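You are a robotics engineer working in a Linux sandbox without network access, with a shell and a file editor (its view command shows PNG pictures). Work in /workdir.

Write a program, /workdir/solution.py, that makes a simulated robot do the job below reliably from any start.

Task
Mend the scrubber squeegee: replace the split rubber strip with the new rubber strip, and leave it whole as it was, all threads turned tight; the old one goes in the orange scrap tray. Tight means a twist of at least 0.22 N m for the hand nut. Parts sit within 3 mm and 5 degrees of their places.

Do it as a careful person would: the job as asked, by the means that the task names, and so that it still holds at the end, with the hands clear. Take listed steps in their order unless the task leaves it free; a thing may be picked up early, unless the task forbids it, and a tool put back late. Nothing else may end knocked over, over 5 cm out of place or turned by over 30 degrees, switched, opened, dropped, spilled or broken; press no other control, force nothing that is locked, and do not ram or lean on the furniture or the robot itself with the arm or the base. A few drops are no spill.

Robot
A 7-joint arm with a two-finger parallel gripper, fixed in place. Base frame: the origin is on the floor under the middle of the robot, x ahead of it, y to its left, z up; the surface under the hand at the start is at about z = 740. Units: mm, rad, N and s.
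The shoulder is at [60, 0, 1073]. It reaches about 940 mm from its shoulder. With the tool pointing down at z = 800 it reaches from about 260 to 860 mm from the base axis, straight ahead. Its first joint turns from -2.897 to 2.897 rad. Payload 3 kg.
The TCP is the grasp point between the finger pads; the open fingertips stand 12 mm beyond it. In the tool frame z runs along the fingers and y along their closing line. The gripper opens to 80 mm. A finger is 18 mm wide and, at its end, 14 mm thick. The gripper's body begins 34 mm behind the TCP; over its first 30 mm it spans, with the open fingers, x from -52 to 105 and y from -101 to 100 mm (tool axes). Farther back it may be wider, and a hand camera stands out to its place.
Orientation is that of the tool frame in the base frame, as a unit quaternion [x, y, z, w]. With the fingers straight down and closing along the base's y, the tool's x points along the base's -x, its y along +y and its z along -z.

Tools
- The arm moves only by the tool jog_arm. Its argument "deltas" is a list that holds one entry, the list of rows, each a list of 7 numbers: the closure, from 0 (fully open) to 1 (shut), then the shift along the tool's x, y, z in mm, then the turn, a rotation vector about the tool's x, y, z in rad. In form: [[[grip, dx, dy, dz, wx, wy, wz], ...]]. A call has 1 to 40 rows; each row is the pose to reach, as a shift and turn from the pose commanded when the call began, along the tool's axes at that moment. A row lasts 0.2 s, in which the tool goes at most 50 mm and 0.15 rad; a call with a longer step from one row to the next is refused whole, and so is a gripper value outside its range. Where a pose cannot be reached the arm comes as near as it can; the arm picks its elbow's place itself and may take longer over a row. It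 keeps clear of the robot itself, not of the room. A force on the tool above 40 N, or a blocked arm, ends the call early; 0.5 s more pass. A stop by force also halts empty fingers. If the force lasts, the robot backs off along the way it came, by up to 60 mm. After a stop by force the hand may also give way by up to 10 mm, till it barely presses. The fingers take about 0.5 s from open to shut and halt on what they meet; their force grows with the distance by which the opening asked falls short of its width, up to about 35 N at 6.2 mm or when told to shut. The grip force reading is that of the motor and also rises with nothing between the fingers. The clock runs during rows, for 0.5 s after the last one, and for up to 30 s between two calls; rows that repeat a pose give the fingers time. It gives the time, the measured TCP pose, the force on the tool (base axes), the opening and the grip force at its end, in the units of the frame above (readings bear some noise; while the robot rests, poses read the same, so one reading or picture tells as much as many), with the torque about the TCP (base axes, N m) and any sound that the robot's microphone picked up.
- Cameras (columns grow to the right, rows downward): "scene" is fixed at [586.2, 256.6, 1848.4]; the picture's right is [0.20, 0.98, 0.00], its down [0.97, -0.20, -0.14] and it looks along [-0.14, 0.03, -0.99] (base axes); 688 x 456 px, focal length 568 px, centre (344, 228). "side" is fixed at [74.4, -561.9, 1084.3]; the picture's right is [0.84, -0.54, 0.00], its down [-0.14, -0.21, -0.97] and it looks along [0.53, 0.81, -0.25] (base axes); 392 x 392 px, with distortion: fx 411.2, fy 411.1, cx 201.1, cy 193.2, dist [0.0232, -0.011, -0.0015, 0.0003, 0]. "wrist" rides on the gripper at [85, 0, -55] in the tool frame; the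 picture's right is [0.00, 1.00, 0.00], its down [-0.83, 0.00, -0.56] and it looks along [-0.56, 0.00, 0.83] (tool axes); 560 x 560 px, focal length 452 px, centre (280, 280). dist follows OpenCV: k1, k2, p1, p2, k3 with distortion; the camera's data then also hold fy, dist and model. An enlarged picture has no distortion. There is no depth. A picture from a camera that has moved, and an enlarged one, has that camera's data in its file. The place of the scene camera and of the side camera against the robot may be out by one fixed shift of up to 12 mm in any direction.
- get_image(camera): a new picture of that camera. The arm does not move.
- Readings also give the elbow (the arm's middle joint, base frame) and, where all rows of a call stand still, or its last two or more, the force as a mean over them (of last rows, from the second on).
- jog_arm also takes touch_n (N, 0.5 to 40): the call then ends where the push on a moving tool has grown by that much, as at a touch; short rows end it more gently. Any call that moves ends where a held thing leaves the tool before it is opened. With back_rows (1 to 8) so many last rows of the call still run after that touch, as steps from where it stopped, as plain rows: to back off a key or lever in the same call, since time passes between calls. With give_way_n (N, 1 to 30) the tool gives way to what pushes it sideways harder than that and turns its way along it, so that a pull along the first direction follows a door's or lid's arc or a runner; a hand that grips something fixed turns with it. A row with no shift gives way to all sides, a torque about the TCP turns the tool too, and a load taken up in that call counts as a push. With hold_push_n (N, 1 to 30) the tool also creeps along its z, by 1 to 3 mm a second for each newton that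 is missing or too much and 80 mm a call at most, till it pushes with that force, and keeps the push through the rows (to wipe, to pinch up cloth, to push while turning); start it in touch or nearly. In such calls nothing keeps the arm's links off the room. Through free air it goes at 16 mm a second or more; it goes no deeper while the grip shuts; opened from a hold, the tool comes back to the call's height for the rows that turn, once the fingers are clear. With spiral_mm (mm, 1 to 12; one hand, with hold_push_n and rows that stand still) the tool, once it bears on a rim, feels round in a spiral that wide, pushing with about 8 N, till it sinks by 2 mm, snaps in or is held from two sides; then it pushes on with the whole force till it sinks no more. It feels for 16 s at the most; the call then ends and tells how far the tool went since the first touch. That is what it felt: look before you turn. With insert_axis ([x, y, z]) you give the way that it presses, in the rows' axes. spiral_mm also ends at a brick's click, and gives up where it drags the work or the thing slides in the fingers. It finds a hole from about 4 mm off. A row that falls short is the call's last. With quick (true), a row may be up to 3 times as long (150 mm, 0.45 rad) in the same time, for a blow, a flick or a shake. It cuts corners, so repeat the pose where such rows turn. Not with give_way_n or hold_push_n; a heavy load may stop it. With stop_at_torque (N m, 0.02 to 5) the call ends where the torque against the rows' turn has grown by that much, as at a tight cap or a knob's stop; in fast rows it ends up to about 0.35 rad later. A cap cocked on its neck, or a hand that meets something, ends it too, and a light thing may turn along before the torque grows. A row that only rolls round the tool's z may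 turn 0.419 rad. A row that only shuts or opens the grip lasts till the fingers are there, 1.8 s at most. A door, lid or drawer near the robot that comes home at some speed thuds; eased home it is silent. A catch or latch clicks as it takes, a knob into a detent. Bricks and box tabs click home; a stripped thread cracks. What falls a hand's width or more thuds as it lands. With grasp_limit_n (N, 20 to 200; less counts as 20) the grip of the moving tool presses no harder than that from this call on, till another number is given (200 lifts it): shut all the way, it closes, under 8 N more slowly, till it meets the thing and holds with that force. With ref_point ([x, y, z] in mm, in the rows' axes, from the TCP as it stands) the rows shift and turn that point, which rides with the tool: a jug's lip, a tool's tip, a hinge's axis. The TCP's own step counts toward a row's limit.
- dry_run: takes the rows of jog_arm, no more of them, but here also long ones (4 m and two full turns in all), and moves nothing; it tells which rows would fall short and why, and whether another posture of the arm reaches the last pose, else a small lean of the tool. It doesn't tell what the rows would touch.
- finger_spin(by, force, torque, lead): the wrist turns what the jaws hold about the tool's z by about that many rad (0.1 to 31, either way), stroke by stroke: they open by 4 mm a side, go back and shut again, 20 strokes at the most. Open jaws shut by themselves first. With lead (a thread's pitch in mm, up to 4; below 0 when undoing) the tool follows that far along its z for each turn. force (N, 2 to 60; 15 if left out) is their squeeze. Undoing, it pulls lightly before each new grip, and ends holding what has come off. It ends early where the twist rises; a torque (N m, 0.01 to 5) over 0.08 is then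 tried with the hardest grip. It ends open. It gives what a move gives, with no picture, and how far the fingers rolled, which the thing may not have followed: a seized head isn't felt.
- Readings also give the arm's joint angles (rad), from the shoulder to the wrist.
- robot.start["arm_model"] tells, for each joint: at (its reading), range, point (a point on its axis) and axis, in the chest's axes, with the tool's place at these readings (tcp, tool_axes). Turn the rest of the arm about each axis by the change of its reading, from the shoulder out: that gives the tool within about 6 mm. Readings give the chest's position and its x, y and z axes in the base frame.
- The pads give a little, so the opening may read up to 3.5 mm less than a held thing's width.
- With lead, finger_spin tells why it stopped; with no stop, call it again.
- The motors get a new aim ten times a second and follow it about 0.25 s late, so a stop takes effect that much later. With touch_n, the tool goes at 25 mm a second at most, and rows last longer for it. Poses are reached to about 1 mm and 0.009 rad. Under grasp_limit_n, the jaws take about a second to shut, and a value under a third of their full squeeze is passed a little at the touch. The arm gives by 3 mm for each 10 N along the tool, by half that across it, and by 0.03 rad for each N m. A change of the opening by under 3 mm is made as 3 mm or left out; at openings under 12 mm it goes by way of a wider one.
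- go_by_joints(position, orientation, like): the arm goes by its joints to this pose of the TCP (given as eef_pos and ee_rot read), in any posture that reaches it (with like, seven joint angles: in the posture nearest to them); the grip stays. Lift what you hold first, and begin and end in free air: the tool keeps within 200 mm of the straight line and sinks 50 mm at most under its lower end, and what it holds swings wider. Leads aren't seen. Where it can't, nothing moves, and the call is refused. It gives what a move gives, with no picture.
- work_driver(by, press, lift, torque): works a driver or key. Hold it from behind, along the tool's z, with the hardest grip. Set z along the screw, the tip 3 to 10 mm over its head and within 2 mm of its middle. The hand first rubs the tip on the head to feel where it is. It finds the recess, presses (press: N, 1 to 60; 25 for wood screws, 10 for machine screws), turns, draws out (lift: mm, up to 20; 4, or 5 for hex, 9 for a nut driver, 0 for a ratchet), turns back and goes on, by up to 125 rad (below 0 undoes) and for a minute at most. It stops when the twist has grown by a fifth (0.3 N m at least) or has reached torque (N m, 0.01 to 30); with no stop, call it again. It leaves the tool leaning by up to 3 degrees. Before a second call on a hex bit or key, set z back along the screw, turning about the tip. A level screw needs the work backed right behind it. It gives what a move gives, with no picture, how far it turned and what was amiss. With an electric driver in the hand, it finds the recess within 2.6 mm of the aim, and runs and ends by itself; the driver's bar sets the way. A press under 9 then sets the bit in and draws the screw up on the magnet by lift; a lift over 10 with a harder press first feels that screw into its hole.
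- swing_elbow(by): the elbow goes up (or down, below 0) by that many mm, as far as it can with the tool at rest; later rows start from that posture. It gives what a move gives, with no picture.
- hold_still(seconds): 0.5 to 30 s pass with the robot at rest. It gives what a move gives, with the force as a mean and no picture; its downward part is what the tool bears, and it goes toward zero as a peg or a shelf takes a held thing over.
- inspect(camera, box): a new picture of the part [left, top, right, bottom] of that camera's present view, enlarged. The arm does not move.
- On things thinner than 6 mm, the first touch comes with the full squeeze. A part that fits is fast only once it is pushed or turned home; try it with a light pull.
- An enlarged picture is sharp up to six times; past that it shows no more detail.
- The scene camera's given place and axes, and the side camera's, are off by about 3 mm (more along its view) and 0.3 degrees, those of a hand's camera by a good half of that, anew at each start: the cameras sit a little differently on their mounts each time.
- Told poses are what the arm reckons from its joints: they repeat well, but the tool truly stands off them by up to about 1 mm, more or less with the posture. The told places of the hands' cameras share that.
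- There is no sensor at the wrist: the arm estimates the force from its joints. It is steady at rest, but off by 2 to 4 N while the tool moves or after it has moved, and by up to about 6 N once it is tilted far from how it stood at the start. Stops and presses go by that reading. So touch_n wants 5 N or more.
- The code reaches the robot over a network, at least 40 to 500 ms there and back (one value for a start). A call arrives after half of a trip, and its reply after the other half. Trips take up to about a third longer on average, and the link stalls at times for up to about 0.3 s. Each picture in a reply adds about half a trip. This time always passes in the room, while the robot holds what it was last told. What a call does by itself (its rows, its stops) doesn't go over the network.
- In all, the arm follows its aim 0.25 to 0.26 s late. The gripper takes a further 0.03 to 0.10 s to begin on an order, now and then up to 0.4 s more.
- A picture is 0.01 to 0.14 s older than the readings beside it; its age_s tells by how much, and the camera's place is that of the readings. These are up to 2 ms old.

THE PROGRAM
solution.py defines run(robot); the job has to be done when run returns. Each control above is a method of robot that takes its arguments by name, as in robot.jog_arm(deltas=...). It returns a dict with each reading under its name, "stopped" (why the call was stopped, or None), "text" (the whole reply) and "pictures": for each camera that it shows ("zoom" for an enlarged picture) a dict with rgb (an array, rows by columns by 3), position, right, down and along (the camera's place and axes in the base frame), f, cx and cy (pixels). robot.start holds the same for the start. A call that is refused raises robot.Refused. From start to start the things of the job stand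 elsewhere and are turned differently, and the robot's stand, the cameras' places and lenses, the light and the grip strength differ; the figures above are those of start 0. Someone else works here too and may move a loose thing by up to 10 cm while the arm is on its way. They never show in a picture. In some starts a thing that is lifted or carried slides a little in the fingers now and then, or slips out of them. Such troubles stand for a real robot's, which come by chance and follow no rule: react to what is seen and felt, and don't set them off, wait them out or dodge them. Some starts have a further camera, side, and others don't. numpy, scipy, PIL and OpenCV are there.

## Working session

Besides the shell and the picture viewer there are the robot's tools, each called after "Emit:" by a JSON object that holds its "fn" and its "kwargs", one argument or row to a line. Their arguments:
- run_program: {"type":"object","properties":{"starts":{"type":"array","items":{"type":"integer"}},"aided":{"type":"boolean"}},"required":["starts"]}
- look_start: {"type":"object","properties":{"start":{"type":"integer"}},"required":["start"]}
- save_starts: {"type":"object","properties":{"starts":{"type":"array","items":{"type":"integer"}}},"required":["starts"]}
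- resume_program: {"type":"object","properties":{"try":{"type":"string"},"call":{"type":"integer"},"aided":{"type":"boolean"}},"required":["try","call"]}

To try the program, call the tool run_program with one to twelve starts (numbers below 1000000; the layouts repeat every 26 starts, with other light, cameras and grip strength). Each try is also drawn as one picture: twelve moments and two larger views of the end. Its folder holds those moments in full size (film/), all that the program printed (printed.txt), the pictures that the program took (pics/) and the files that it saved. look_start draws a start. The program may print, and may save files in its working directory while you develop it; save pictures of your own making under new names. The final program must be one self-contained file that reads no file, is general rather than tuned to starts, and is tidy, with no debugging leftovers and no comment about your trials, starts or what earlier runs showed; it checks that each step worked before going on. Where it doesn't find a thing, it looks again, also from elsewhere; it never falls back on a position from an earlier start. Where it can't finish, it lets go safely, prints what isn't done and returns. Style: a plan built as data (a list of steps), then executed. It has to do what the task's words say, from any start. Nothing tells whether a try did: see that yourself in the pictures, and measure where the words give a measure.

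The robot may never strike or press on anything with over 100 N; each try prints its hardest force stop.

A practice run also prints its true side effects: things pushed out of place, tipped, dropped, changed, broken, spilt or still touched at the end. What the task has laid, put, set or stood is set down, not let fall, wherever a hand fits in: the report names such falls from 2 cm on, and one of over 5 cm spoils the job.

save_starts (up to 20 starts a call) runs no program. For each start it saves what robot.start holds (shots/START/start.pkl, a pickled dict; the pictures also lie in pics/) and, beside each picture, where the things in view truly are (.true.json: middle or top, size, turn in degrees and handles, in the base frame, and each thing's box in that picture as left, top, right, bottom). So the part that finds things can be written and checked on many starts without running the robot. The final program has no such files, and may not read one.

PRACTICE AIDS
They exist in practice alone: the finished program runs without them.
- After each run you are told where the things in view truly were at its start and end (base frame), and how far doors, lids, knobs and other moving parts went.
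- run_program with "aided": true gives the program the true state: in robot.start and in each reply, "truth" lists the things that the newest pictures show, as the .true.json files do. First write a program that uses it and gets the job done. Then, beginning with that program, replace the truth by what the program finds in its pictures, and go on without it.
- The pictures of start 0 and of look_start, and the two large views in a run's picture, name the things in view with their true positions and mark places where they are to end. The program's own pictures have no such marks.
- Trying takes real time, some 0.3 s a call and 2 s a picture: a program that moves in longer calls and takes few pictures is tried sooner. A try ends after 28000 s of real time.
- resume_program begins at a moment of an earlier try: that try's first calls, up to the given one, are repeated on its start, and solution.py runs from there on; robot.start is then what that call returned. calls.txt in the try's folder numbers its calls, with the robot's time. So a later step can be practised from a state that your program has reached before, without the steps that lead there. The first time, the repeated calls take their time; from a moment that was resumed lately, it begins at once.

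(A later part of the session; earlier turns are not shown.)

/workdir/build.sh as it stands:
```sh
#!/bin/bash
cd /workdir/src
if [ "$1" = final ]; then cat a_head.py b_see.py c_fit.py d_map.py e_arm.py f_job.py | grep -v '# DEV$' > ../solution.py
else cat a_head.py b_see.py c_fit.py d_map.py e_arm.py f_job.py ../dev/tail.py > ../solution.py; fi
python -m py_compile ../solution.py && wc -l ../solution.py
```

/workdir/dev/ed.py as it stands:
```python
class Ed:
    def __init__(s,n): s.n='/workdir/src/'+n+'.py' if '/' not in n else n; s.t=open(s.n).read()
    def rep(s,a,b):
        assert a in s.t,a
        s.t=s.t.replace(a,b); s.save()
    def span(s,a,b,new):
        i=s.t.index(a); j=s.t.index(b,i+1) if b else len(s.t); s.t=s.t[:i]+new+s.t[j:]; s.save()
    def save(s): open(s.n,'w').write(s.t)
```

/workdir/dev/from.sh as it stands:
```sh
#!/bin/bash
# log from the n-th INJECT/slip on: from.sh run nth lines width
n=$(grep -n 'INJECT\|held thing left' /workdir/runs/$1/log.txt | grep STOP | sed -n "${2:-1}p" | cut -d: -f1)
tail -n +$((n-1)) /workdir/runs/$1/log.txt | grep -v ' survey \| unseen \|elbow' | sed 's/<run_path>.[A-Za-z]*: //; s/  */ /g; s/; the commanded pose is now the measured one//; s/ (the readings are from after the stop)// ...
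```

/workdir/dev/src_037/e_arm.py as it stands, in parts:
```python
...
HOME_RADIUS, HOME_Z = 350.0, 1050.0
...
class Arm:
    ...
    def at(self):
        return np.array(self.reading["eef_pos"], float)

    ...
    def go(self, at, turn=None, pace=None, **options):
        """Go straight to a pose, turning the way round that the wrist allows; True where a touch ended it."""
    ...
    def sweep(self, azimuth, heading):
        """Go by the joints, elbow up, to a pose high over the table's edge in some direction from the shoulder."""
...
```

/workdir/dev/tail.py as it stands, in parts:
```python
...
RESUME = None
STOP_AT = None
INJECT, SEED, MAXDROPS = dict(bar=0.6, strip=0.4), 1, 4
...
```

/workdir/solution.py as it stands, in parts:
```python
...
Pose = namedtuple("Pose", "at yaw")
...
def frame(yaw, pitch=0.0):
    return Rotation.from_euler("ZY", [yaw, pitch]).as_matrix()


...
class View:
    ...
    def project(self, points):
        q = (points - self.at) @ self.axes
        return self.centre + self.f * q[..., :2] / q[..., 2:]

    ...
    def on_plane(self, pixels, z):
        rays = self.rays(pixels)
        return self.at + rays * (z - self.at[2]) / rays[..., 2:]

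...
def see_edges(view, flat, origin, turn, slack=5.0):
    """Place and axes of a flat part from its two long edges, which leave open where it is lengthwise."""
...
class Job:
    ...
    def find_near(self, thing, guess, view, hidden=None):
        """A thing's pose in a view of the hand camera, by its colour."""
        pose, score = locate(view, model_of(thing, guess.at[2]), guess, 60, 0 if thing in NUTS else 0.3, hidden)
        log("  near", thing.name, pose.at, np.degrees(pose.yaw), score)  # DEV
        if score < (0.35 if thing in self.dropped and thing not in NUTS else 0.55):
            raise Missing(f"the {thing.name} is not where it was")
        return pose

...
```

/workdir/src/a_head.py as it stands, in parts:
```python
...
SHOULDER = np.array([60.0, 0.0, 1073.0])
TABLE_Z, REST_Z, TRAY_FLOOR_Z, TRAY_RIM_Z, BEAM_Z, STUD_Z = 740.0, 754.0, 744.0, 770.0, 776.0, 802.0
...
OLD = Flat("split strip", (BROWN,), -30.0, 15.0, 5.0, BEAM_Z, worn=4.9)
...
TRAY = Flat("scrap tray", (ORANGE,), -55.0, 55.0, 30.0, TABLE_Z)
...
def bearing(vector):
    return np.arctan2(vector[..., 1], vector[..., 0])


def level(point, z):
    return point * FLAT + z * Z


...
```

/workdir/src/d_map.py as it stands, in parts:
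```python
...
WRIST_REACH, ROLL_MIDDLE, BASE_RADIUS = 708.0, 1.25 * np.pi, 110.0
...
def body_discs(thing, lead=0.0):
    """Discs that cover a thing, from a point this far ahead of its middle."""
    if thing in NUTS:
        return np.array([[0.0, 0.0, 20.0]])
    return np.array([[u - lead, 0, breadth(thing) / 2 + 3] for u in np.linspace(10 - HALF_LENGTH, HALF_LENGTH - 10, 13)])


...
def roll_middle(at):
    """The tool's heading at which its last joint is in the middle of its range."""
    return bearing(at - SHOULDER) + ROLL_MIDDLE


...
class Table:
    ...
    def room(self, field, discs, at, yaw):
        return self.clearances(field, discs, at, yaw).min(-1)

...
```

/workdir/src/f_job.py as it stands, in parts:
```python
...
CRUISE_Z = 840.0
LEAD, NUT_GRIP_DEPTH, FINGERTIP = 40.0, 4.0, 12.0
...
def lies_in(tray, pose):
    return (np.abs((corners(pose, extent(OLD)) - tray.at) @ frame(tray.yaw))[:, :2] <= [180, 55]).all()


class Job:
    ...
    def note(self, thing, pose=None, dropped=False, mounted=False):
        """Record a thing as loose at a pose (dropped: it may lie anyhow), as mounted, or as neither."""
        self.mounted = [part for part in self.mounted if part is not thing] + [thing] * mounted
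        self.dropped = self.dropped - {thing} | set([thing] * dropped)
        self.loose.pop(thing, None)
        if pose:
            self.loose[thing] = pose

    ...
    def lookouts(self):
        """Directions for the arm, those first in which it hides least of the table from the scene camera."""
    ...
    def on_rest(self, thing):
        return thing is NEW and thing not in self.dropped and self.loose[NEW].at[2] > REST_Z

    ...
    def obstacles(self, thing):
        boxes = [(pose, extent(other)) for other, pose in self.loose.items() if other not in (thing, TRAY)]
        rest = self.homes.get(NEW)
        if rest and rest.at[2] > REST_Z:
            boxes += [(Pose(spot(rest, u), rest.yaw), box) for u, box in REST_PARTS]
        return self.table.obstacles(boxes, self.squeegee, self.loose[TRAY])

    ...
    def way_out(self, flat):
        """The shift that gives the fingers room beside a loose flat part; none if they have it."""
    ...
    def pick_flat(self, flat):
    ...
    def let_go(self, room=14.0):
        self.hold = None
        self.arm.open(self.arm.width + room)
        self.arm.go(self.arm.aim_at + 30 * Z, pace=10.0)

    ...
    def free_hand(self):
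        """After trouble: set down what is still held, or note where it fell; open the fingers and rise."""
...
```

Emit:
{"fn": "run_program", "kwargs": {
  "starts": [30,34,1,3,5,7,9,11],
  "aided": true
}}

```text
start 30: the program ran to its end; ended at 602 s after 302 calls; force stops 1, the hardest at 40 N; side effects: none; picture: runs/048_start30/film.png
truly, at the start (base frame, mm): scrubber squeegee middle [465.0, 328.0, 771.0], turned -106.0 degrees; new rubber strip middle [462.0, 553.0, 756.0], turned 162.0 degrees; clamp bar middle [452.0, 332.0, 786.0], turned -106.0 degrees; hand nut middle [479.0, 428.0, 799.0], turned -106.0 degrees; hand nut middle [425.0, 236.0, 799.0], turned -106.0 degrees; split rubber strip middle [445.0, 334.0, 778.0], turned -106.0 degrees; orange scrap tray top [556.0, -94.0, 744.0], turned -75.0 degrees; strip rest middle [462.0, 553.0, 747.0], turned 162.0 degrees
truly, at the end (base frame, mm): scrubber squeegee middle [466.0, 332.0, 771.0], turned -106.0 degrees; new rubber strip middle [447.0, 337.0, 778.0], turned -106.0 degrees; clamp bar middle [453.0, 335.0, 786.0], turned -106.0 degrees; hand nut middle [578.0, 299.0, 748.0], turned -108.0 degrees; hand nut middle [564.0, 201.0, 748.0], turned 97.0 degrees; split rubber strip middle [557.0, -94.0, 746.0], turned -165.0 degrees; orange scrap tray top [556.0, -94.0, 744.0], turned -75.0 degrees; strip rest middle [462.0, 554.0, 747.0], turned 162.0 degrees; squeegee leaflet middle [771.0, 266.0, 873.0], turned -86.0 degrees; scrap tray middle [556.0, -94.0, 755.0], turned -75.0 degrees
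lay the clamp bar on the studs: the part slipped out of the fingers
Not done: screw the first hand nut on tight; screw the second hand nut on tight; stand clear

start 34: the program ran to its end; ended at 768 s after 412 calls; force stops 0; side effects: split strip was dropped, not set down; picture: runs/048_start34/film.png
truly, at the start (base frame, mm): scrubber squeegee middle [366.0, -167.0, 771.0], turned -138.0 degrees; new rubber strip middle [685.0, 70.0, 756.0], turned 136.0 degrees; clamp bar middle [356.0, -157.0, 786.0], turned -138.0 degrees; hand nut middle [430.0, -90.0, 799.0], turned -138.0 degrees; hand nut middle [282.0, -225.0, 799.0], turned -138.0 degrees; split rubber strip middle [351.0, -152.0, 778.0], turned -138.0 degrees; orange scrap tray top [234.0, -413.0, 744.0], turned -128.0 degrees
truly, at the end (base frame, mm): scrubber squeegee middle [368.0, -166.0, 771.0], turned -138.0 degrees; new rubber strip middle [354.0, -151.0, 778.0], turned -138.0 degrees; clamp bar middle [358.0, -156.0, 786.0], turned -138.0 degrees; hand nut middle [544.0, -182.0, 748.0], turned 65.0 degrees; hand nut middle [367.0, -328.0, 748.0], turned 130.0 degrees; split rubber strip middle [229.0, -406.0, 746.0], turned 143.0 degrees; orange scrap tray top [234.0, -413.0, 744.0], turned -128.0 degrees; scrap tray middle [234.0, -413.0, 755.0], turned -128.0 degrees; squeegee leaflet middle [672.0, -350.0, 873.0], turned -154.0 degrees
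take off the clamp bar: the part slipped out of the fingers
put the split strip in the scrap tray: the part slipped out of the fingers
lay the clamp bar on the studs: the part slipped out of the fingers
lay the clamp bar on the studs: the part slipped out of the fingers
Not done: screw the first hand nut on tight; screw the second hand nut on tight; stand clear

start 1: the program ran to its end; ended at 638 s after 360 calls; force stops 0; side effects: none; picture: runs/048_start1/film.png
truly, at the start (base frame, mm): scrubber squeegee middle [461.0, -295.0, 771.0], turned -132.0 degrees; new rubber strip middle [658.0, -55.0, 756.0], turned 138.0 degrees; clamp bar middle [451.0, -286.0, 786.0], turned -132.0 degrees; hand nut middle [518.0, -211.0, 799.0], turned -132.0 degrees; hand nut middle [384.0, -360.0, 799.0], turned -132.0 degrees; split rubber strip middle [445.0, -281.0, 778.0], turned -132.0 degrees; orange scrap tray top [237.0, -491.0, 744.0], turned -136.0 degrees; scrap tray middle [237.0, -491.0, 755.0], turned -136.0 degrees
truly, at the end (base frame, mm): scrubber squeegee middle [460.0, -293.0, 771.0], turned -132.0 degrees; new rubber strip middle [443.0, -278.0, 778.0], turned -132.0 degrees; clamp bar middle [450.0, -284.0, 786.0], turned -133.0 degrees; hand nut middle [541.0, -75.0, 748.0], turned -19.0 degrees; hand nut middle [454.0, -480.0, 748.0], turned 136.0 degrees; split rubber strip middle [238.0, -489.0, 746.0], turned 134.0 degrees; orange scrap tray top [237.0, -491.0, 744.0], turned -136.0 degrees; scrap tray middle [237.0, -491.0, 755.0], turned -136.0 degrees; squeegee leaflet middle [711.0, -432.0, 873.0], turned -126.0 degrees; strip rest middle [631.0, -88.0, 747.0], turned 145.0 degrees
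take off the clamp bar: the part slipped out of the fingers
take off the clamp bar: the part slipped out of the fingers
lay the new strip on the studs: the part slipped out of the fingers
Not done: screw the first hand nut on tight; screw the second hand nut on tight; stand clear

start 3: the program ran to its end; ended at 559 s after 345 calls; force stops 0; side effects: none; picture: runs/048_start3/film.png
truly, at the start (base frame, mm): scrubber squeegee middle [219.0, 702.0, 771.0], turned -34.0 degrees; new rubber strip middle [3.0, 806.0, 756.0], turned -123.0 degrees; clamp bar middle [212.0, 690.0, 786.0], turned -34.0 degrees; hand nut middle [128.0, 746.0, 799.0], turned -34.0 degrees; hand nut middle [295.0, 635.0, 799.0], turned -34.0 degrees; split rubber strip middle [207.0, 684.0, 778.0], turned -34.0 degrees; orange scrap tray top [456.0, 509.0, 744.0], turned -38.0 degrees; scrap tray middle [456.0, 509.0, 755.0], turned -38.0 degrees
truly, at the end (base frame, mm): scrubber squeegee middle [218.0, 703.0, 771.0], turned -33.0 degrees; new rubber strip middle [205.0, 685.0, 778.0], turned -33.0 degrees; clamp bar middle [210.0, 690.0, 786.0], turned -33.0 degrees; hand nut middle [82.0, 546.0, 748.0], turned 169.0 degrees; hand nut middle [196.0, 455.0, 748.0], turned 169.0 degrees; split rubber strip middle [456.0, 509.0, 746.0], turned -129.0 degrees; orange scrap tray top [456.0, 509.0, 744.0], turned -38.0 degrees; squeegee leaflet middle [364.0, 852.0, 873.0], turned -47.0 degrees; scrap tray middle [456.0, 509.0, 755.0], turned -38.0 degrees; strip rest middle [-1.0, 810.0, 747.0], turned -124.0 degrees
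take off the clamp bar: the part slipped out of the fingers
take off the clamp bar: the part slipped out of the fingers
lay the new strip on the studs: the part slipped out of the fingers
lay the clamp bar on the studs: the edges of the clamp bar are not where they should be
Not done: screw the first hand nut on tight; screw the second hand nut on tight; stand clear

start 5: the program ran to its end; ended at 636 s after 390 calls; force stops 0; side effects: none; picture: runs/048_start5/film.png
truly, at the start (base frame, mm): scrubber squeegee middle [163.0, 515.0, 771.0], turned -58.0 degrees; new rubber strip middle [-11.0, 771.0, 756.0], turned -148.0 degrees; clamp bar middle [151.0, 507.0, 786.0], turned -58.0 degrees; hand nut middle [99.0, 593.0, 799.0], turned -58.0 degrees; hand nut middle [204.0, 422.0, 799.0], turned -58.0 degrees; split rubber strip middle [145.0, 504.0, 778.0], turned -58.0 degrees; orange scrap tray top [425.0, 305.0, 744.0], turned -46.0 degrees
truly, at the end (base frame, mm): scrubber squeegee middle [160.0, 515.0, 771.0], turned -58.0 degrees; new rubber strip middle [142.0, 503.0, 778.0], turned -58.0 degrees; clamp bar middle [149.0, 508.0, 786.0], turned -58.0 degrees; hand nut middle [-111.0, 615.0, 748.0], turned 164.0 degrees; hand nut middle [264.0, 323.0, 748.0], turned 64.0 degrees; split rubber strip middle [423.0, 309.0, 746.0], turned -136.0 degrees; orange scrap tray top [424.0, 307.0, 744.0], turned -46.0 degrees; squeegee leaflet middle [352.0, 670.0, 873.0], turned -48.0 degrees; scrap tray middle [424.0, 307.0, 755.0], turned -46.0 degrees; strip rest middle [-11.0, 772.0, 747.0], turned -148.0 degrees
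put the split strip in the scrap tray: the part slipped out of the fingers
put the split strip in the scrap tray: the split strip does not lie in the tray
lay the clamp bar on the studs: the part slipped out of the fingers
lay the clamp bar on the studs: the part slipped out of the fingers
Not done: screw the first hand nut on tight; screw the second hand nut on tight; stand clear

start 7: the program ran to its end; ended at 534 s after 293 calls; force stops 0; side effects: none; picture: runs/048_start7/film.png
truly, at the start (base frame, mm): scrubber squeegee middle [277.0, 671.0, 771.0], turned -33.0 degrees; new rubber strip middle [9.0, 828.0, 756.0], turned -123.0 degrees; clamp bar middle [269.0, 659.0, 786.0], turned -33.0 degrees; hand nut middle [186.0, 714.0, 799.0], turned -33.0 degrees; hand nut middle [353.0, 605.0, 799.0], turned -33.0 degrees; split rubber strip middle [265.0, 653.0, 778.0], turned -33.0 degrees; orange scrap tray top [519.0, 409.0, 744.0], turned -47.0 degrees
truly, at the end (base frame, mm): scrubber squeegee middle [275.0, 673.0, 771.0], turned -33.0 degrees; new rubber strip middle [264.0, 655.0, 778.0], turned -33.0 degrees; clamp bar middle [267.0, 661.0, 786.0], turned -33.0 degrees; hand nut middle [37.0, 722.0, 748.0], turned -109.0 degrees; hand nut middle [286.0, 422.0, 748.0], turned -147.0 degrees; split rubber strip middle [519.0, 410.0, 746.0], turned -138.0 degrees; orange scrap tray top [519.0, 409.0, 744.0], turned -47.0 degrees; squeegee leaflet middle [424.0, 856.0, 873.0], turned -40.0 degrees; scrap tray middle [519.0, 409.0, 755.0], turned -47.0 degrees; strip rest middle [8.0, 829.0, 747.0], turned -123.0 degrees
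lay the clamp bar on the studs: the part slipped out of the fingers
Not done: screw the first hand nut on tight; screw the second hand nut on tight; stand clear

start 9: the program ran to its end; ended at 893 s after 493 calls; force stops 0; side effects: clamp bar is still touched; picture: runs/048_start9/film.png
truly, at the start (base frame, mm): scrubber squeegee middle [500.0, 264.0, 771.0], turned -96.0 degrees; new rubber strip middle [520.0, 574.0, 756.0], turned 174.0 degrees; clamp bar middle [486.0, 266.0, 786.0], turned -96.0 degrees; hand nut middle [497.0, 365.0, 799.0], turned -96.0 degrees; hand nut middle [476.0, 166.0, 799.0], turned -96.0 degrees; split rubber strip middle [479.0, 267.0, 778.0], turned -96.0 degrees; orange scrap tray top [511.0, -114.0, 744.0], turned -92.0 degrees; strip rest middle [520.0, 574.0, 747.0], turned 174.0 degrees
truly, at the end (base frame, mm): scrubber squeegee middle [499.0, 262.0, 771.0], turned -96.0 degrees; new rubber strip middle [452.0, 400.0, 750.0], turned -93.0 degrees; clamp bar middle [426.0, 371.0, 745.0], turned -94.0 degrees; hand nut middle [389.0, 490.0, 748.0], turned -24.0 degrees; hand nut middle [544.0, 29.0, 748.0], turned 106.0 degrees; split rubber strip middle [512.0, -114.0, 746.0], turned 178.0 degrees; orange scrap tray top [511.0, -114.0, 744.0], turned -92.0 degrees; strip rest middle [520.0, 573.0, 747.0], turned 174.0 degrees; squeegee leaflet middle [747.0, 226.0, 873.0], turned -90.0 degrees
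take off the clamp bar: the part slipped out of the fingers
lay the new strip on the studs: the part slipped out of the fingers
lay the new strip on the studs: the fingers came down on something
lay the new strip on the studs: the fingers came down on something
lay the new strip on the studs: the fingers came down on something
lay the new strip on the studs: the fingers came down on something
lay the new strip on the studs: the fingers came down on something
lay the new strip on the studs: the fingers came down on something
lay the new strip on the studs: the fingers came down on something
lay the new strip on the studs: the fingers came down on something
lay the new strip on the studs: the fingers came down on something
Not done: lay the new strip on the studs; lay the clamp bar on the studs; screw the first hand nut on tight; screw the second hand nut on tight; stand clear

start 11: the program ran to its end; ended at 511 s after 293 calls; force stops 0; side effects: none; picture: runs/048_start11/film.png
truly, at the start (base frame, mm): scrubber squeegee middle [461.0, 211.0, 771.0], turned -107.0 degrees; new rubber strip middle [537.0, 512.0, 756.0], turned 163.0 degrees; clamp bar middle [448.0, 215.0, 786.0], turned -107.0 degrees; hand nut middle [477.0, 311.0, 799.0], turned -107.0 degrees; hand nut middle [419.0, 119.0, 799.0], turned -107.0 degrees; split rubber strip middle [441.0, 217.0, 778.0], turned -107.0 degrees; orange scrap tray top [487.0, -124.0, 744.0], turned -79.0 degrees; strip rest middle [537.0, 512.0, 747.0], turned 163.0 degrees
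truly, at the end (base frame, mm): scrubber squeegee middle [462.0, 213.0, 771.0], turned -106.0 degrees; new rubber strip middle [442.0, 219.0, 778.0], turned -106.0 degrees; clamp bar middle [448.0, 216.0, 786.0], turned -106.0 degrees; hand nut middle [340.0, 486.0, 748.0], turned 96.0 degrees; hand nut middle [526.0, 17.0, 748.0], turned 105.0 degrees; split rubber strip middle [487.0, -123.0, 746.0], turned -169.0 degrees; orange scrap tray top [487.0, -124.0, 744.0], turned -79.0 degrees; squeegee leaflet middle [723.0, 201.0, 873.0], turned -94.0 degrees; scrap tray middle [487.0, -124.0, 755.0], turned -79.0 degrees; strip rest middle [538.0, 513.0, 747.0], turned 163.0 degrees
take off the clamp bar: the part slipped out of the fingers
put the split strip in the scrap tray: the part slipped out of the fingers
Not done: screw the first hand nut on tight; screw the second hand nut on tight; stand clear
```

```bash
cd /workdir; dev/from.sh 048_start9 2 34 130; echo; dev/from.sh 048_start1 3 34 130
```

```text
[224 p45] held new strip [-40.58 -7.41 -1.41] [ 0.07 0.01 -0.04]
[228 p46] STOP INJECT [428.8 222.3 829.9] [ 0.6 -0.2 0.4]
[228 p46] T in hand new rubber strip [-78.15 1.76 80.69 16. ]
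[228 p46] TROUBLE the part slipped out of the fingers < lay_on find_studs travel go jog
[229 p46] T new rubber strip [435. 300. 749. -96. 16.]
[243 p51] near new strip [441.97 298.95 745. ] -96.33 0.98
[243 p51] rough [442.45 298.9 748.65] [-96.43 0.04] [66 77 77 77]
[245 p52] flat [442.48 298.9 746.13] [-96.75 1.66] [38 74 71 74]
[245 p52] drag costs [ 350. 8724. 14058. 5946. 5715. 22784. 49674. 230. 318. 759. 391.]
[245 p52] press [-100. 0. 0.] 10 -8 3 122.83
[249 p52] touched 756.70 -22.16 -62.25
[250 p52] T new rubber strip [457. 382. 752. -97. 0.]
[250 p52] T clamp bar [428. 355. 745. -97. 0.]
[251 p52] T new rubber strip [457. 382. 750. -97. 9.]
[254 p53] near new strip [464.39 381.9 745. ] -96.75 0.95
[254 p53] rough [464.23 381.92 752.46] [-97.02 -0.33] [86 89 89 89]
[256 p54] flat [463.64 381.26 752.04] [-97.02 -0.38] [69 69 69 69]
[256 p54] drag costs [ 45. 2475. 1871. 226. 6790. 20358. 32702. 1972. 963. 1435. 2077.]
[258 p55] near new strip [464.63 381.13 752.04] -97.37 0.97
[258 p55] rough [464.34 381.17 753.42] [-97.02 -0.34] [84 85 85 85]
[260 p56] flat [463.8 381.42 752.17] [-97.03 -0.34] [69 69 69 69]
[260 p56] drag costs [ 45. 2363. 1615. 226. 6564. 19606. 32117. 1972. 963. 1435. 2245.]
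[260 p56] grip cost 295.42
[264 p56] TROUBLE the fingers came down on something < lay_on pick_flat lower_onto
[277 p61] near new strip [463.78 381.43 752.17] -97.03 0.97
[277 p61] rough [464. 381.41 753.8 ] [-97.05 -0.44] [84 84 83 84]
[279 p62] flat [464.04 381.44 752.03] [-97.03 -0.36] [69 69 70 70]
[279 p62] drag costs [ 50. 946. 1437. 226. 5853. 15972. 27334. 2752. 1227. 2528. 4708.]
[281 p63] near new strip [464.04 381.44 752.03] -97.03 0.98
[281 p63] rough [464.31 381.41 753.33] [-97.05 -0.26] [84 85 85 85]
[283 p64] flat [463.93 381.23 752.11] [-97.02 -0.3 ] [70 70 70 70]
[283 p64] drag costs [ 50. 929. 1437. 226. 5778. 16079. 27498. 2752. 1143. 2548. 4708.]
[283 p64] grip cost 300.00
[287 p64] TROUBLE the fingers came down on something < lay_on pick_flat lower_onto

[206 p43] held clamp bar [-39.69 -0.11 3.57] [-0.12 0.01 0.15]
[208 p43] STOP INJECT [ 327.2 -225.6 752.4] [1.3 1.5 7.5]
[208 p43] set down short -1.19
[209 p43] T clamp bar [ 353. -196. 745. -132. 0.]
[210 p43] STEP put the split strip in the scrap tray
[219 p46] studs [[ 516.63 -209.39 802. ] [ 383.23 -358.22 802. ]] 199.86
[219 p46] grip cost 0.00
[224 p46] T in hand split rubber strip [-39.59 0.11 1.33 0. ]
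[225 p47] held split strip [-40.36 -7.64 0.56] [-0.02 -0.19 -0.21]
[230 p48] tray [-3.54 -0.69 0. ] 0.00 0.90
[234 p49] held split strip [-40.36 -7.62 0.64] [-0.1 -0.09 -0.23]
[236 p49] set down short 0.05
[238 p49] T split rubber strip [ 238. -489. 746. 134. 0.]
[242 p50] near split strip [ 232.77 -492.86 749. ] -225.68 0.98
[242 p50] near scrap tray [ 236.65 -490.39 770. ] -226.02 0.97
[242 p50] STEP lay the new strip on the studs
[249 p52] near new strip [653.97 -60.32 759. ] -221.78 0.98
[252 p53] flat [653.14 -60.59 757.95] [138.09 0.23] [51 51 51 51]
[252 p53] grip cost 0.00
[257 p53] T in hand new rubber strip [-40.03 0.41 1.2 0. ]
[258 p54] held new strip [-41.09 -7.85 -0.34] [-0.15 0.31 0.4 ]
[259 p54] STOP INJECT [628.6 -27.6 823. ] [-0.4 0.2 1. ]
[259 p54] T in hand new rubber strip [-39.88 0.46 67.23 0. ]
[259 p54] TROUBLE the part slipped out of the fingers < lay_on find_studs travel go jog
[268 p56] near new strip [656.14 -61.44 745. ] 137.76 0.94
[268 p56] rough [656.07 -61.52 757.6 ] [137.94 0.54] [78 79 81 81]
[270 p57] flat [653.89 -59.7 758.08] [137.87 0.08] [68 68 68 68]
[270 p57] drag costs [ 101. 5593. 3207. 1573. 158. 610. 20. 12876. 6300. 4740. 10106.]
[270 p57] press [-0. 55. 0.] 100 -8 1 174.07
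[274 p57] touched 759.20 -318.39 -98.55
[275 p57] T new rubber strip [636. -78. 756. 146. 0.]
[275 p57] T strip rest [637. -78. 747. 146. 0.]
[279 p58] near new strip [634.15 -85.47 745. ] 146.47 0.94
[279 p58] rough [633.72 -86.11 757.43] [146.1 0.62] [83 83 80 80]
```

```bash
cd /workdir; dev/from.sh 048_start9 2 150 130 | tail -n +35 | grep -v 'near\|rough\| flat ' | head -40
```

```text
[302 p70] drag costs [ 1488. 1390. 1206. 226. 6053. 16564. 28111. 2788. 1179. 2284. 4180.]
[302 p70] press [ 0. -20. 0.] -100 0 0 100.00
[306 p70] touched 755.20 -216.94 -35.77
[307 p70] T new rubber strip [450. 385. 752. -94. 0.]
[307 p70] T clamp bar [423. 357. 745. -95. 0.]
[308 p70] T new rubber strip [450. 385. 750. -94. 9.]
[313 p72] drag costs [ -30. 3142. 3269. 354. 6674. 19043. 33571. 1911. 1163. 693. 1128.]
[317 p74] drag costs [ -30. 2998. 3189. 354. 6674. 19042. 34018. 1912. 1163. 693. 1128.]
[317 p74] grip cost 220.00
[321 p74] TROUBLE the fingers came down on something < lay_on pick_flat lower_onto
[336 p80] drag costs [ 19. 4154. 4587. 546. 6402. 18550. 36794. 1361. 1099. 548. 832.]
[340 p82] drag costs [ 30. 3830. 4203. 290. 6354. 18891. 36547. 1371. 1099. 559. 892.]
[340 p82] grip cost 279.70
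[344 p82] TROUBLE the fingers came down on something < lay_on pick_flat lower_onto
[359 p88] drag costs [ 1300. 4039. 4860. 543. 6224. 18446. 35993. 2052. 1575. 620. 833.]
[359 p88] press [ -0. -20. 0.] -80 0 0 80.00
[363 p88] touched 755.40 -197.95 -52.98
[364 p88] T new rubber strip [439. 388. 752. -92. 0.]
[364 p88] T clamp bar [414. 359. 745. -92. 0.]
[365 p88] T new rubber strip [439. 388. 750. -91. 9.]
[370 p90] drag costs [ -50. 6376. 6988. 3866. 2960. 12157. 31046. 1404. 1619. 649. 1147.]
[374 p92] drag costs [ -50. 6184. 6840. 3850. 3010. 12157. 31158. 1404. 1619. 649. 1148.]
[374 p92] grip cost 200.00
[378 p92] TROUBLE the fingers came down on something < lay_on pick_flat lower_onto
[393 p98] drag costs [ -30. 6155. 6484. 3890. 3503. 13193. 32556. 2080. 1375. 926. 1295.]
[397 p100] drag costs [ -30. 6046. 6629. 3890. 3498. 13193. 32124. 2080. 1375. 926. 1295.]
[397 p100] grip cost 220.00
[401 p100] TROUBLE the fingers came down on something < lay_on pick_flat lower_onto
[416 p106] drag costs [ 1578. 6046. 6629. 3887. 3495. 12873. 32124. 2257. 1469. 946. 1295.]
[416 p106] press [60. 0. 0.] 10 -8 3 82.00
[420 p106] T new rubber strip [440. 388. 751. -91. 5.]
[420 p106] touched 755.70 -110.16 -65.31
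[421 p106] T new rubber strip [446. 347. 752. -93. 0.]
[421 p106] T clamp bar [420. 318. 745. -93. 0.]
[422 p106] T new rubber strip [446. 346. 750. -93. 10.]
[427 p108] drag costs [ 118. 3926. 4317. 1458. 7645. 21876. 39674. 659. 218. 860. 1156.]
[431 p110] drag costs [ 117. 3926. 4319. 1458. 7645. 21876. 39671. 659. 218. 860. 1172.]
[431 p110] grip cost 366.54
[435 p110] TROUBLE the fingers came down on something < lay_on pick_flat lower_onto
[450 p116] drag costs [ 190. 3825. 4578. 1250. 7789. 22500. 39678. 659. 218. 896. 1172.]
```

View /workdir/runs/048_start9/film.png

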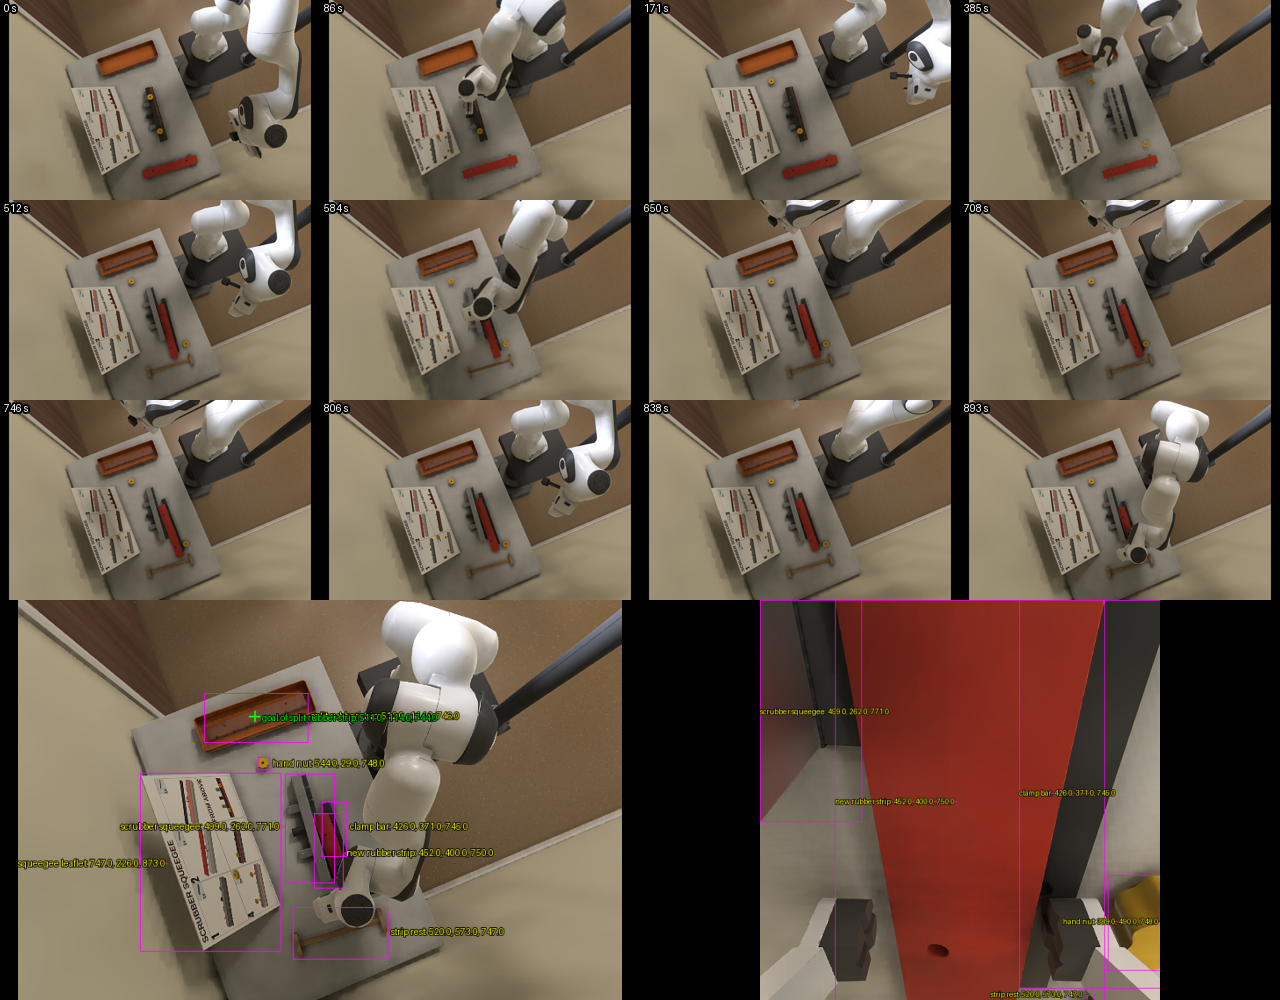

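```bash
cd /workdir/src; PYTHONPATH=../dev python - <<'E'
from ed import Ed
f=Ed('f_job')
f.rep('''            if flat in self.mounted or self.on_rest(flat) or at[2] > TRAY_RIM_Z - 5 or not (shift := self.way_out(flat)).any():''',
'''            if flat in self.mounted or not (shift := self.way_out(flat)).any():''')
f.rep('''        """The shift that gives the fingers room beside a loose flat part; none if they have it."""
        pose, field = self.loose[flat], self.obstacles(flat)
''','''        """The shift that gives the fingers room beside a loose flat part; none if they have it, or it would take things along."""
        pose, field = self.loose[flat], self.obstacles(flat)
        by_squeegee = pose.at[2] < TRAY_RIM_Z and self.table.room(self.table.berth, body_discs(flat), pose.at, pose.yaw) < 0
        if lies_in(self.loose[TRAY], pose) or pose.at[2] > TABLE_Z + flat.thick and not by_squeegee and len(self.tried) < 3:
            return np.zeros(3)
''')
f.rep('''        if OLD in self.mounted or not lies_in(self.loose[TRAY], self.loose[OLD]):
            self.pick_flat(OLD)
''','''        inside = OLD in self.loose and lies_in(self.loose[TRAY], self.loose[OLD])
        if not inside or OLD in self.dropped:
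            if inside:
                self.note(OLD, self.loose[OLD]._replace(at=level(self.loose[OLD].at, TRAY_FLOOR_Z + OLD.thick)))
            self.pick_flat(OLD)
''')
f.rep("> max(2.5, top_z - at[2] + FINGERTIP - 5)","> max(4.0, top_z - at[2] + FINGERTIP - 5)")
f.rep('''        if arm.closure == 1:
            self.let_go()
''','''        if arm.closure == 1:
            self.let_go()
''')
f.rep('''                job.free_hand()
            print("Not done''','''                job.free_hand()
                job.rise()
            print("Not done''')
f.span('    def scenes(self):','        for lookout in self.lookouts()','''    def rise(self):
        """Take the hand up and back, clear of everything on the table."""
        arm = self.arm
        if arm.at[2] < HOME_Z - 100:
            with suppress(Trouble):
                arm.go(level(arm.aim_at, max(arm.aim_at[2], CRUISE_Z + 50)))
            with suppress(self.robot.Refused):
                arm.sweep(bearing(arm.at - SHOULDER), roll_middle(arm.at))

    def scenes(self):
        """Scene views with the arm out of the way in one direction after another."""
        self.rise()
''')
f.rep("                arm.sweep(lookout, lookout + ROLL_MIDDLE)","                self.arm.sweep(lookout, lookout + ROLL_MIDDLE)")
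E
cd ..; grep -n "find_free\|way_out" src/f_job.py; dev/from.sh 048_start5 1 22 130; dev/from.sh 048_start3 3 100 130 | grep -B6 -A6 TROUBLE | tail -14
```

```text
385:    def way_out(self, flat):
403:    def find_free(self, flat):
415:            if flat in self.mounted or not (shift := self.way_out(flat)).any():
450:            at, turn = self.find_free(flat)
725:            self.find_free(BAR)
752:            self.find_free(flat)
[183 p36] held split strip [-40.24 -7.72 -0.77] [ 0.01 -0.02 0.02]
[187 p36] STOP INJECT [339.5 224.5 804.3] [-0.3 0.4 0.7]
[187 p36] T in hand split rubber strip [-40.43 -0.59 42.2 6. ]
[187 p36] TROUBLE the part slipped out of the fingers < scrap_old_strip carry_to_tray travel go jog
[188 p36] T split rubber strip [ 369. 252. 762. -136. 6.]
[196 p38] near split strip [356.85 231.26 745. ] -136.12 0.72
[196 p38] rough [356.98 231.12 765.92] [-136.15 5.69] [81 90 86 92]
[198 p39] flat [356.99 231.11 766.11] [-136.2 5.45] [69 75 75 75]
[198 p39] grip cost 304.50
[203 p39] T in hand split rubber strip [-62.74 -0.05 1.08 6. ]
[205 p40] T in hand split rubber strip [-62.48 0.15 1.54 0. ]
[206 p41] tray [0.73 2.12 0. ] 0.69 0.58
[216 p43] T in hand split rubber strip [-63.07 -0.96 -1.16 3. ]
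[216 p43] set down short 1.20
[218 p43] T split rubber strip [ 441. 321. 760. -136. 5.]
[222 p44] near split strip [446.08 315.01 749. ] -136.52 0.95
[222 p44] near scrap tray [425. 305.2 770. ] -136.52 0.98
[222 p44] TROUBLE the split strip does not lie in the tray < scrap_old_strip
[235 p49] near split strip [446.08 315.02 749. ] -136.52 0.94
[235 p49] rough [445.9 315.21 760.22] [-136.14 -4.99] [77 82 82 82]
[237 p50] flat [445.29 315.41 761.03] [-136.12 -4.99] [60 65 65 65]
[237 p50] drag costs [ 99. 8643. 465. 722. 1459. 1764. 11333. 13376. 6616. 1276. 5320.]
--
[299 p66] laid [-0.19 -0.29 0.2 ] [ 0.08 -0.14]
[299 p66] STEP lay the clamp bar on the studs
[306 p68] near clamp bar [134.49 582.9 750. ] -33.59 1.00
[308 p68] T clamp bar [156. 559. 745. -33. 0.]
[309 p69] T clamp bar [169. 546. 745. -33. 0.]
[309 p69] awry the edges of the clamp bar are not where they should be
[309 p69] TROUBLE the edges of the clamp bar are not where they should be < lay_on pick_flat find_free find_flat see_edges
[310 p69] T clamp bar [173. 542. 745. -33. 0.]
[316 p71] near clamp bar [175.88 542.24 750. ] -33.93 0.99
[319 p72] flat [171.47 541.81 749.42] [-33.03 0.33] [52 52 52 52]
[319 p72] drag costs [-250. 773. 214. 10. 6. 150. 176. 47. 18. 414. 30.]
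[319 p72] grip cost 0.00
[324 p72] T in hand clamp bar [-38.39 -0.34 7.25 0. ]
```

```bash
cd /workdir/src; PYTHONPATH=../dev python - <<'E'
from ed import Ed
f=Ed('f_job')
f.rep('''if flat in self.mounted or not (shift''','''if flat in self.mounted or self.on_rest(flat) or not (shift''')
f.rep('''            rough = see_edges(high, flat, at, turn, 7.0)
            at, turn = rough if rough[0][2] > lowest else (high.on_plane(high.project(at), lowest), turn)
''','''            at, turn = see_edges(high, flat, at, turn, 7.0)
            pose = self.find_near(flat, Pose(level(at, max(at[2], lowest)), pose.yaw), high)
            at, turn = (at + ((pose.at - at) @ turn[:, 0]) * turn[:, 0], turn) if at[2] > lowest else (pose.at, frame(pose.yaw))
''')
E
cd ..; sed -i 's/^INJECT, SEED, MAXDROPS = .*/INJECT, SEED, MAXDROPS = dict(bar=0.5, strip=0.6), 2, 4/' dev/tail.py; ./build.sh; sed -i 's/^STOP_AT = None/STOP_AT = "screw the first"/' solution.py
```

```text
1699 ../solution.py
```

Emit:
{"fn": "run_program", "kwargs": {
  "starts": [0,2,6,10,12,13,14,15],
  "aided": true
}}

```text
start 0: the program ran to its end; ended at 895 s after 468 calls; force stops 0; side effects: none; picture: runs/049_start0/film.png
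truly, at the start (base frame, mm): scrubber squeegee middle [533.0, 234.0, 771.0], turned -86.0 degrees; new rubber strip middle [486.0, 626.0, 756.0], turned -177.0 degrees; clamp bar middle [519.0, 233.0, 786.0], turned -86.0 degrees; hand nut middle [512.0, 332.0, 799.0], turned -86.0 degrees; hand nut middle [526.0, 133.0, 799.0], turned -86.0 degrees; split rubber strip middle [511.0, 232.0, 778.0], turned -86.0 degrees; orange scrap tray top [524.0, -58.0, 744.0], turned -96.0 degrees
truly, at the end (base frame, mm): scrubber squeegee middle [533.0, 235.0, 771.0], turned -86.0 degrees; new rubber strip middle [512.0, 234.0, 778.0], turned -86.0 degrees; clamp bar middle [519.0, 235.0, 786.0], turned -86.0 degrees; hand nut middle [585.0, 469.0, 748.0], turned -62.0 degrees; hand nut middle [654.0, 52.0, 748.0], turned -158.0 degrees; split rubber strip middle [524.0, -57.0, 746.0], turned 174.0 degrees; orange scrap tray top [524.0, -58.0, 744.0], turned -96.0 degrees; scrap tray middle [524.0, -58.0, 755.0], turned -96.0 degrees
take off the clamp bar: the part slipped out of the fingers
take off the clamp bar: the part slipped out of the fingers
lay the clamp bar on the studs: the part slipped out of the fingers
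lay the clamp bar on the studs: the fingers shut to 9.6 mm, which is not the part's width
lay the clamp bar on the studs: the look at the clamp bar makes no sense
lay the clamp bar on the studs: the look at the clamp bar makes no sense
Not done: screw the first hand nut on tight; screw the second hand nut on tight; stand clear

start 2: the program ran to its end; ended at 630 s after 327 calls; force stops 0; side effects: none; picture: runs/049_start2/film.png
truly, at the start (base frame, mm): scrubber squeegee middle [568.0, 281.0, 771.0], turned -105.0 degrees; new rubber strip middle [588.0, 509.0, 756.0], turned 164.0 degrees; clamp bar middle [555.0, 285.0, 786.0], turned -105.0 degrees; hand nut middle [580.0, 381.0, 799.0], turned -105.0 degrees; hand nut middle [529.0, 188.0, 799.0], turned -105.0 degrees; split rubber strip middle [547.0, 286.0, 778.0], turned -105.0 degrees; orange scrap tray top [470.0, -54.0, 744.0], turned -106.0 degrees
truly, at the end (base frame, mm): scrubber squeegee middle [566.0, 281.0, 771.0], turned -104.0 degrees; new rubber strip middle [547.0, 287.0, 778.0], turned -104.0 degrees; clamp bar middle [554.0, 285.0, 786.0], turned -104.0 degrees; hand nut middle [381.0, 431.0, 748.0], turned 97.0 degrees; hand nut middle [418.0, 97.0, 748.0], turned 138.0 degrees; split rubber strip middle [470.0, -54.0, 746.0], turned 164.0 degrees; orange scrap tray top [470.0, -54.0, 744.0], turned -106.0 degrees; scrap tray middle [470.0, -54.0, 755.0], turned -106.0 degrees
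take off the clamp bar: the part slipped out of the fingers
lay the clamp bar on the studs: the part slipped out of the fingers
lay the clamp bar on the studs: the part slipped out of the fingers
Not done: screw the first hand nut on tight; screw the second hand nut on tight; stand clear

start 6: the program ran to its end; ended at 673 s after 425 calls; force stops 0; side effects: none; picture: runs/049_start6/film.png
truly, at the start (base frame, mm): scrubber squeegee middle [246.0, 571.0, 771.0], turned -50.0 degrees; new rubber strip middle [35.0, 799.0, 756.0], turned -140.0 degrees; clamp bar middle [235.0, 562.0, 786.0], turned -50.0 degrees; hand nut middle [171.0, 638.0, 799.0], turned -50.0 degrees; hand nut middle [300.0, 485.0, 799.0], turned -50.0 degrees; split rubber strip middle [230.0, 557.0, 778.0], turned -50.0 degrees; orange scrap tray top [561.0, 382.0, 744.0], turned -45.0 degrees; scrap tray middle [561.0, 382.0, 755.0], turned -45.0 degrees; squeegee leaflet middle [408.0, 740.0, 873.0], turned -34.0 degrees
truly, at the end (base frame, mm): scrubber squeegee middle [245.0, 570.0, 771.0], turned -49.0 degrees; new rubber strip middle [229.0, 556.0, 778.0], turned -49.0 degrees; clamp bar middle [234.0, 561.0, 786.0], turned -48.0 degrees; hand nut middle [35.0, 705.0, 748.0], turned 53.0 degrees; hand nut middle [441.0, 470.0, 748.0], turned -26.0 degrees; split rubber strip middle [573.0, 371.0, 746.0], turned -130.0 degrees; orange scrap tray top [574.0, 373.0, 744.0], turned -40.0 degrees
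take off the clamp bar: the part slipped out of the fingers
put the split strip in the scrap tray: the part slipped out of the fingers
put the split strip in the scrap tray: the fingers came down on something
put the split strip in the scrap tray: the fingers shut to 23.2 mm, which is not the part's width
lay the clamp bar on the studs: the part slipped out of the fingers
Not done: screw the first hand nut on tight; screw the second hand nut on tight; stand clear

start 10: the program ran to its end; ended at 613 s after 332 calls; force stops 0; side effects: none; picture: runs/049_start10/film.png
truly, at the start (base frame, mm): scrubber squeegee middle [213.0, 650.0, 771.0], turned -52.0 degrees; new rubber strip middle [20.0, 781.0, 756.0], turned -147.0 degrees; clamp bar middle [202.0, 641.0, 786.0], turned -52.0 degrees; hand nut middle [141.0, 720.0, 799.0], turned -52.0 degrees; hand nut middle [264.0, 563.0, 799.0], turned -52.0 degrees; split rubber strip middle [196.0, 637.0, 778.0], turned -52.0 degrees; orange scrap tray top [507.0, 291.0, 744.0], turned -37.0 degrees
truly, at the end (base frame, mm): scrubber squeegee middle [210.0, 648.0, 771.0], turned -52.0 degrees; new rubber strip middle [20.0, 781.0, 756.0], turned -147.0 degrees; clamp bar middle [82.0, 550.0, 745.0], turned -52.0 degrees; hand nut middle [402.0, 492.0, 748.0], turned -31.0 degrees; hand nut middle [249.0, 404.0, 748.0], turned 156.0 degrees; split rubber strip middle [216.0, 534.0, 765.0], turned -60.0 degrees; orange scrap tray top [507.0, 291.0, 744.0], turned -37.0 degrees; scrap tray middle [507.0, 291.0, 755.0], turned -37.0 degrees
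take off the clamp bar: the part slipped out of the fingers
put the split strip in the scrap tray: the part slipped out of the fingers
put the split strip in the scrap tray: the fingers shut to 4.8 mm, which is not the part's width
put the split strip in the scrap tray: the split strip is not where it was
put the split strip in the scrap tray: the split strip is not where it was
put the split strip in the scrap tray: the split strip is not where it was
put the split strip in the scrap tray: the split strip is not where it was
put the split strip in the scrap tray: the split strip is not where it was
put the split strip in the scrap tray: the split strip is not where it was
put the split strip in the scrap tray: the split strip is not where it was
put the split strip in the scrap tray: the split strip is not where it was
Not done: put the split strip in the scrap tray; lay the new strip on the studs; lay the clamp bar on the studs; screw the first hand nut on tight; screw the second hand nut on tight; stand clear

start 12: the program ran to its end; ended at 931 s after 509 calls; force stops 2, the hardest at 40 N; side effects: none; picture: runs/049_start12/film.png
truly, at the start (base frame, mm): scrubber squeegee middle [492.0, 263.0, 771.0], turned -82.0 degrees; new rubber strip middle [435.0, 568.0, 756.0], turned -172.0 degrees; clamp bar middle [478.0, 261.0, 786.0], turned -82.0 degrees; hand nut middle [464.0, 360.0, 799.0], turned -82.0 degrees; hand nut middle [492.0, 162.0, 799.0], turned -82.0 degrees; split rubber strip middle [471.0, 260.0, 778.0], turned -82.0 degrees; orange scrap tray top [513.0, -10.0, 744.0], turned -92.0 degrees; strip rest middle [435.0, 568.0, 747.0], turned -172.0 degrees
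truly, at the end (base frame, mm): scrubber squeegee middle [491.0, 260.0, 771.0], turned -82.0 degrees; new rubber strip middle [470.0, 257.0, 778.0], turned 98.0 degrees; clamp bar middle [478.0, 258.0, 786.0], turned -82.0 degrees; hand nut middle [558.0, 463.0, 748.0], turned 124.0 degrees; hand nut middle [751.0, 44.0, 748.0], turned 128.0 degrees; split rubber strip middle [514.0, -8.0, 746.0], turned 179.0 degrees; scrap tray middle [513.0, -10.0, 755.0], turned -92.0 degrees
lay the new strip on the studs: the part slipped out of the fingers
lay the new strip on the studs: the part slipped out of the fingers
lay the new strip on the studs: the fingers came down on something
lay the new strip on the studs: the fingers came down on something
lay the new strip on the studs: the part slipped out of the fingers
lay the new strip on the studs: the part slipped out of the fingers
Not done: screw the first hand nut on tight; screw the second hand nut on tight; stand clear

start 13: the program ran to its end; ended at 535 s after 319 calls; force stops 0; side effects: none; picture: runs/049_start13/film.png
truly, at the start (base frame, mm): scrubber squeegee middle [342.0, 543.0, 771.0], turned -41.0 degrees; new rubber strip middle [100.0, 737.0, 756.0], turned -131.0 degrees; clamp bar middle [333.0, 532.0, 786.0], turned -41.0 degrees; hand nut middle [258.0, 598.0, 799.0], turned -41.0 degrees; hand nut middle [408.0, 467.0, 799.0], turned -41.0 degrees; split rubber strip middle [328.0, 527.0, 778.0], turned -41.0 degrees; orange scrap tray top [548.0, 334.0, 744.0], turned -36.0 degrees
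truly, at the end (base frame, mm): scrubber squeegee middle [343.0, 545.0, 771.0], turned -41.0 degrees; new rubber strip middle [329.0, 529.0, 778.0], turned -41.0 degrees; clamp bar middle [334.0, 535.0, 786.0], turned -41.0 degrees; hand nut middle [116.0, 611.0, 748.0], turned -47.0 degrees; hand nut middle [344.0, 271.0, 748.0], turned -143.0 degrees; split rubber strip middle [549.0, 336.0, 746.0], turned -125.0 degrees; orange scrap tray top [548.0, 334.0, 744.0], turned -36.0 degrees; scrap tray middle [548.0, 334.0, 755.0], turned -36.0 degrees
lay the new strip on the studs: the part slipped out of the fingers
Not done: screw the first hand nut on tight; screw the second hand nut on tight; stand clear

start 14: the program ran to its end; ended at 646 s after 363 calls; force stops 1, the hardest at 40 N; side effects: none; picture: runs/049_start14/film.png
truly, at the start (base frame, mm): scrubber squeegee middle [343.0, 558.0, 771.0], turned -29.0 degrees; new rubber strip middle [64.0, 694.0, 756.0], turned -119.0 degrees; clamp bar middle [336.0, 546.0, 786.0], turned -29.0 degrees; hand nut middle [248.0, 593.0, 799.0], turned -29.0 degrees; hand nut middle [424.0, 498.0, 799.0], turned -29.0 degrees; split rubber strip middle [332.0, 539.0, 778.0], turned -29.0 degrees; orange scrap tray top [577.0, 341.0, 744.0], turned -39.0 degrees
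truly, at the end (base frame, mm): scrubber squeegee middle [344.0, 558.0, 771.0], turned -28.0 degrees; new rubber strip middle [333.0, 539.0, 778.0], turned -28.0 degrees; clamp bar middle [338.0, 545.0, 786.0], turned -28.0 degrees; hand nut middle [201.0, 725.0, 748.0], turned 41.0 degrees; hand nut middle [335.0, 315.0, 748.0], turned -140.0 degrees; split rubber strip middle [577.0, 342.0, 746.0], turned -129.0 degrees; orange scrap tray top [577.0, 341.0, 744.0], turned -39.0 degrees
lay the new strip on the studs: the part slipped out of the fingers
lay the new strip on the studs: the hole of the new strip is not where it should be
Not done: screw the first hand nut on tight; screw the second hand nut on tight; stand clear

start 15: the program ran to its end; ended at 685 s after 376 calls; force stops 0; side effects: none; picture: runs/049_start15/film.png
truly, at the start (base frame, mm): scrubber squeegee middle [206.0, 555.0, 771.0], turned -54.0 degrees; new rubber strip middle [64.0, 717.0, 756.0], turned -147.0 degrees; clamp bar middle [195.0, 546.0, 786.0], turned -54.0 degrees; hand nut middle [136.0, 627.0, 799.0], turned -54.0 degrees; hand nut middle [254.0, 466.0, 799.0], turned -54.0 degrees; split rubber strip middle [189.0, 542.0, 778.0], turned -54.0 degrees; orange scrap tray top [366.0, 344.0, 744.0], turned -45.0 degrees; strip rest middle [64.0, 717.0, 747.0], turned -147.0 degrees
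truly, at the end (base frame, mm): scrubber squeegee middle [207.0, 554.0, 771.0], turned -54.0 degrees; new rubber strip middle [190.0, 542.0, 778.0], turned -53.0 degrees; clamp bar middle [195.0, 546.0, 786.0], turned -54.0 degrees; hand nut middle [-142.0, 698.0, 748.0], turned 150.0 degrees; hand nut middle [337.0, 575.0, 748.0], turned -20.0 degrees; split rubber strip middle [379.0, 355.0, 746.0], turned -135.0 degrees; orange scrap tray top [365.0, 345.0, 744.0], turned -45.0 degrees; scrap tray middle [365.0, 345.0, 755.0], turned -45.0 degrees
take off the clamp bar: the part slipped out of the fingers
put the split strip in the scrap tray: the part slipped out of the fingers
put the split strip in the scrap tray: the part slipped out of the fingers
put the split strip in the scrap tray: the part slipped out of the fingers
Not done: screw the first hand nut on tight; screw the second hand nut on tight; stand clear
```

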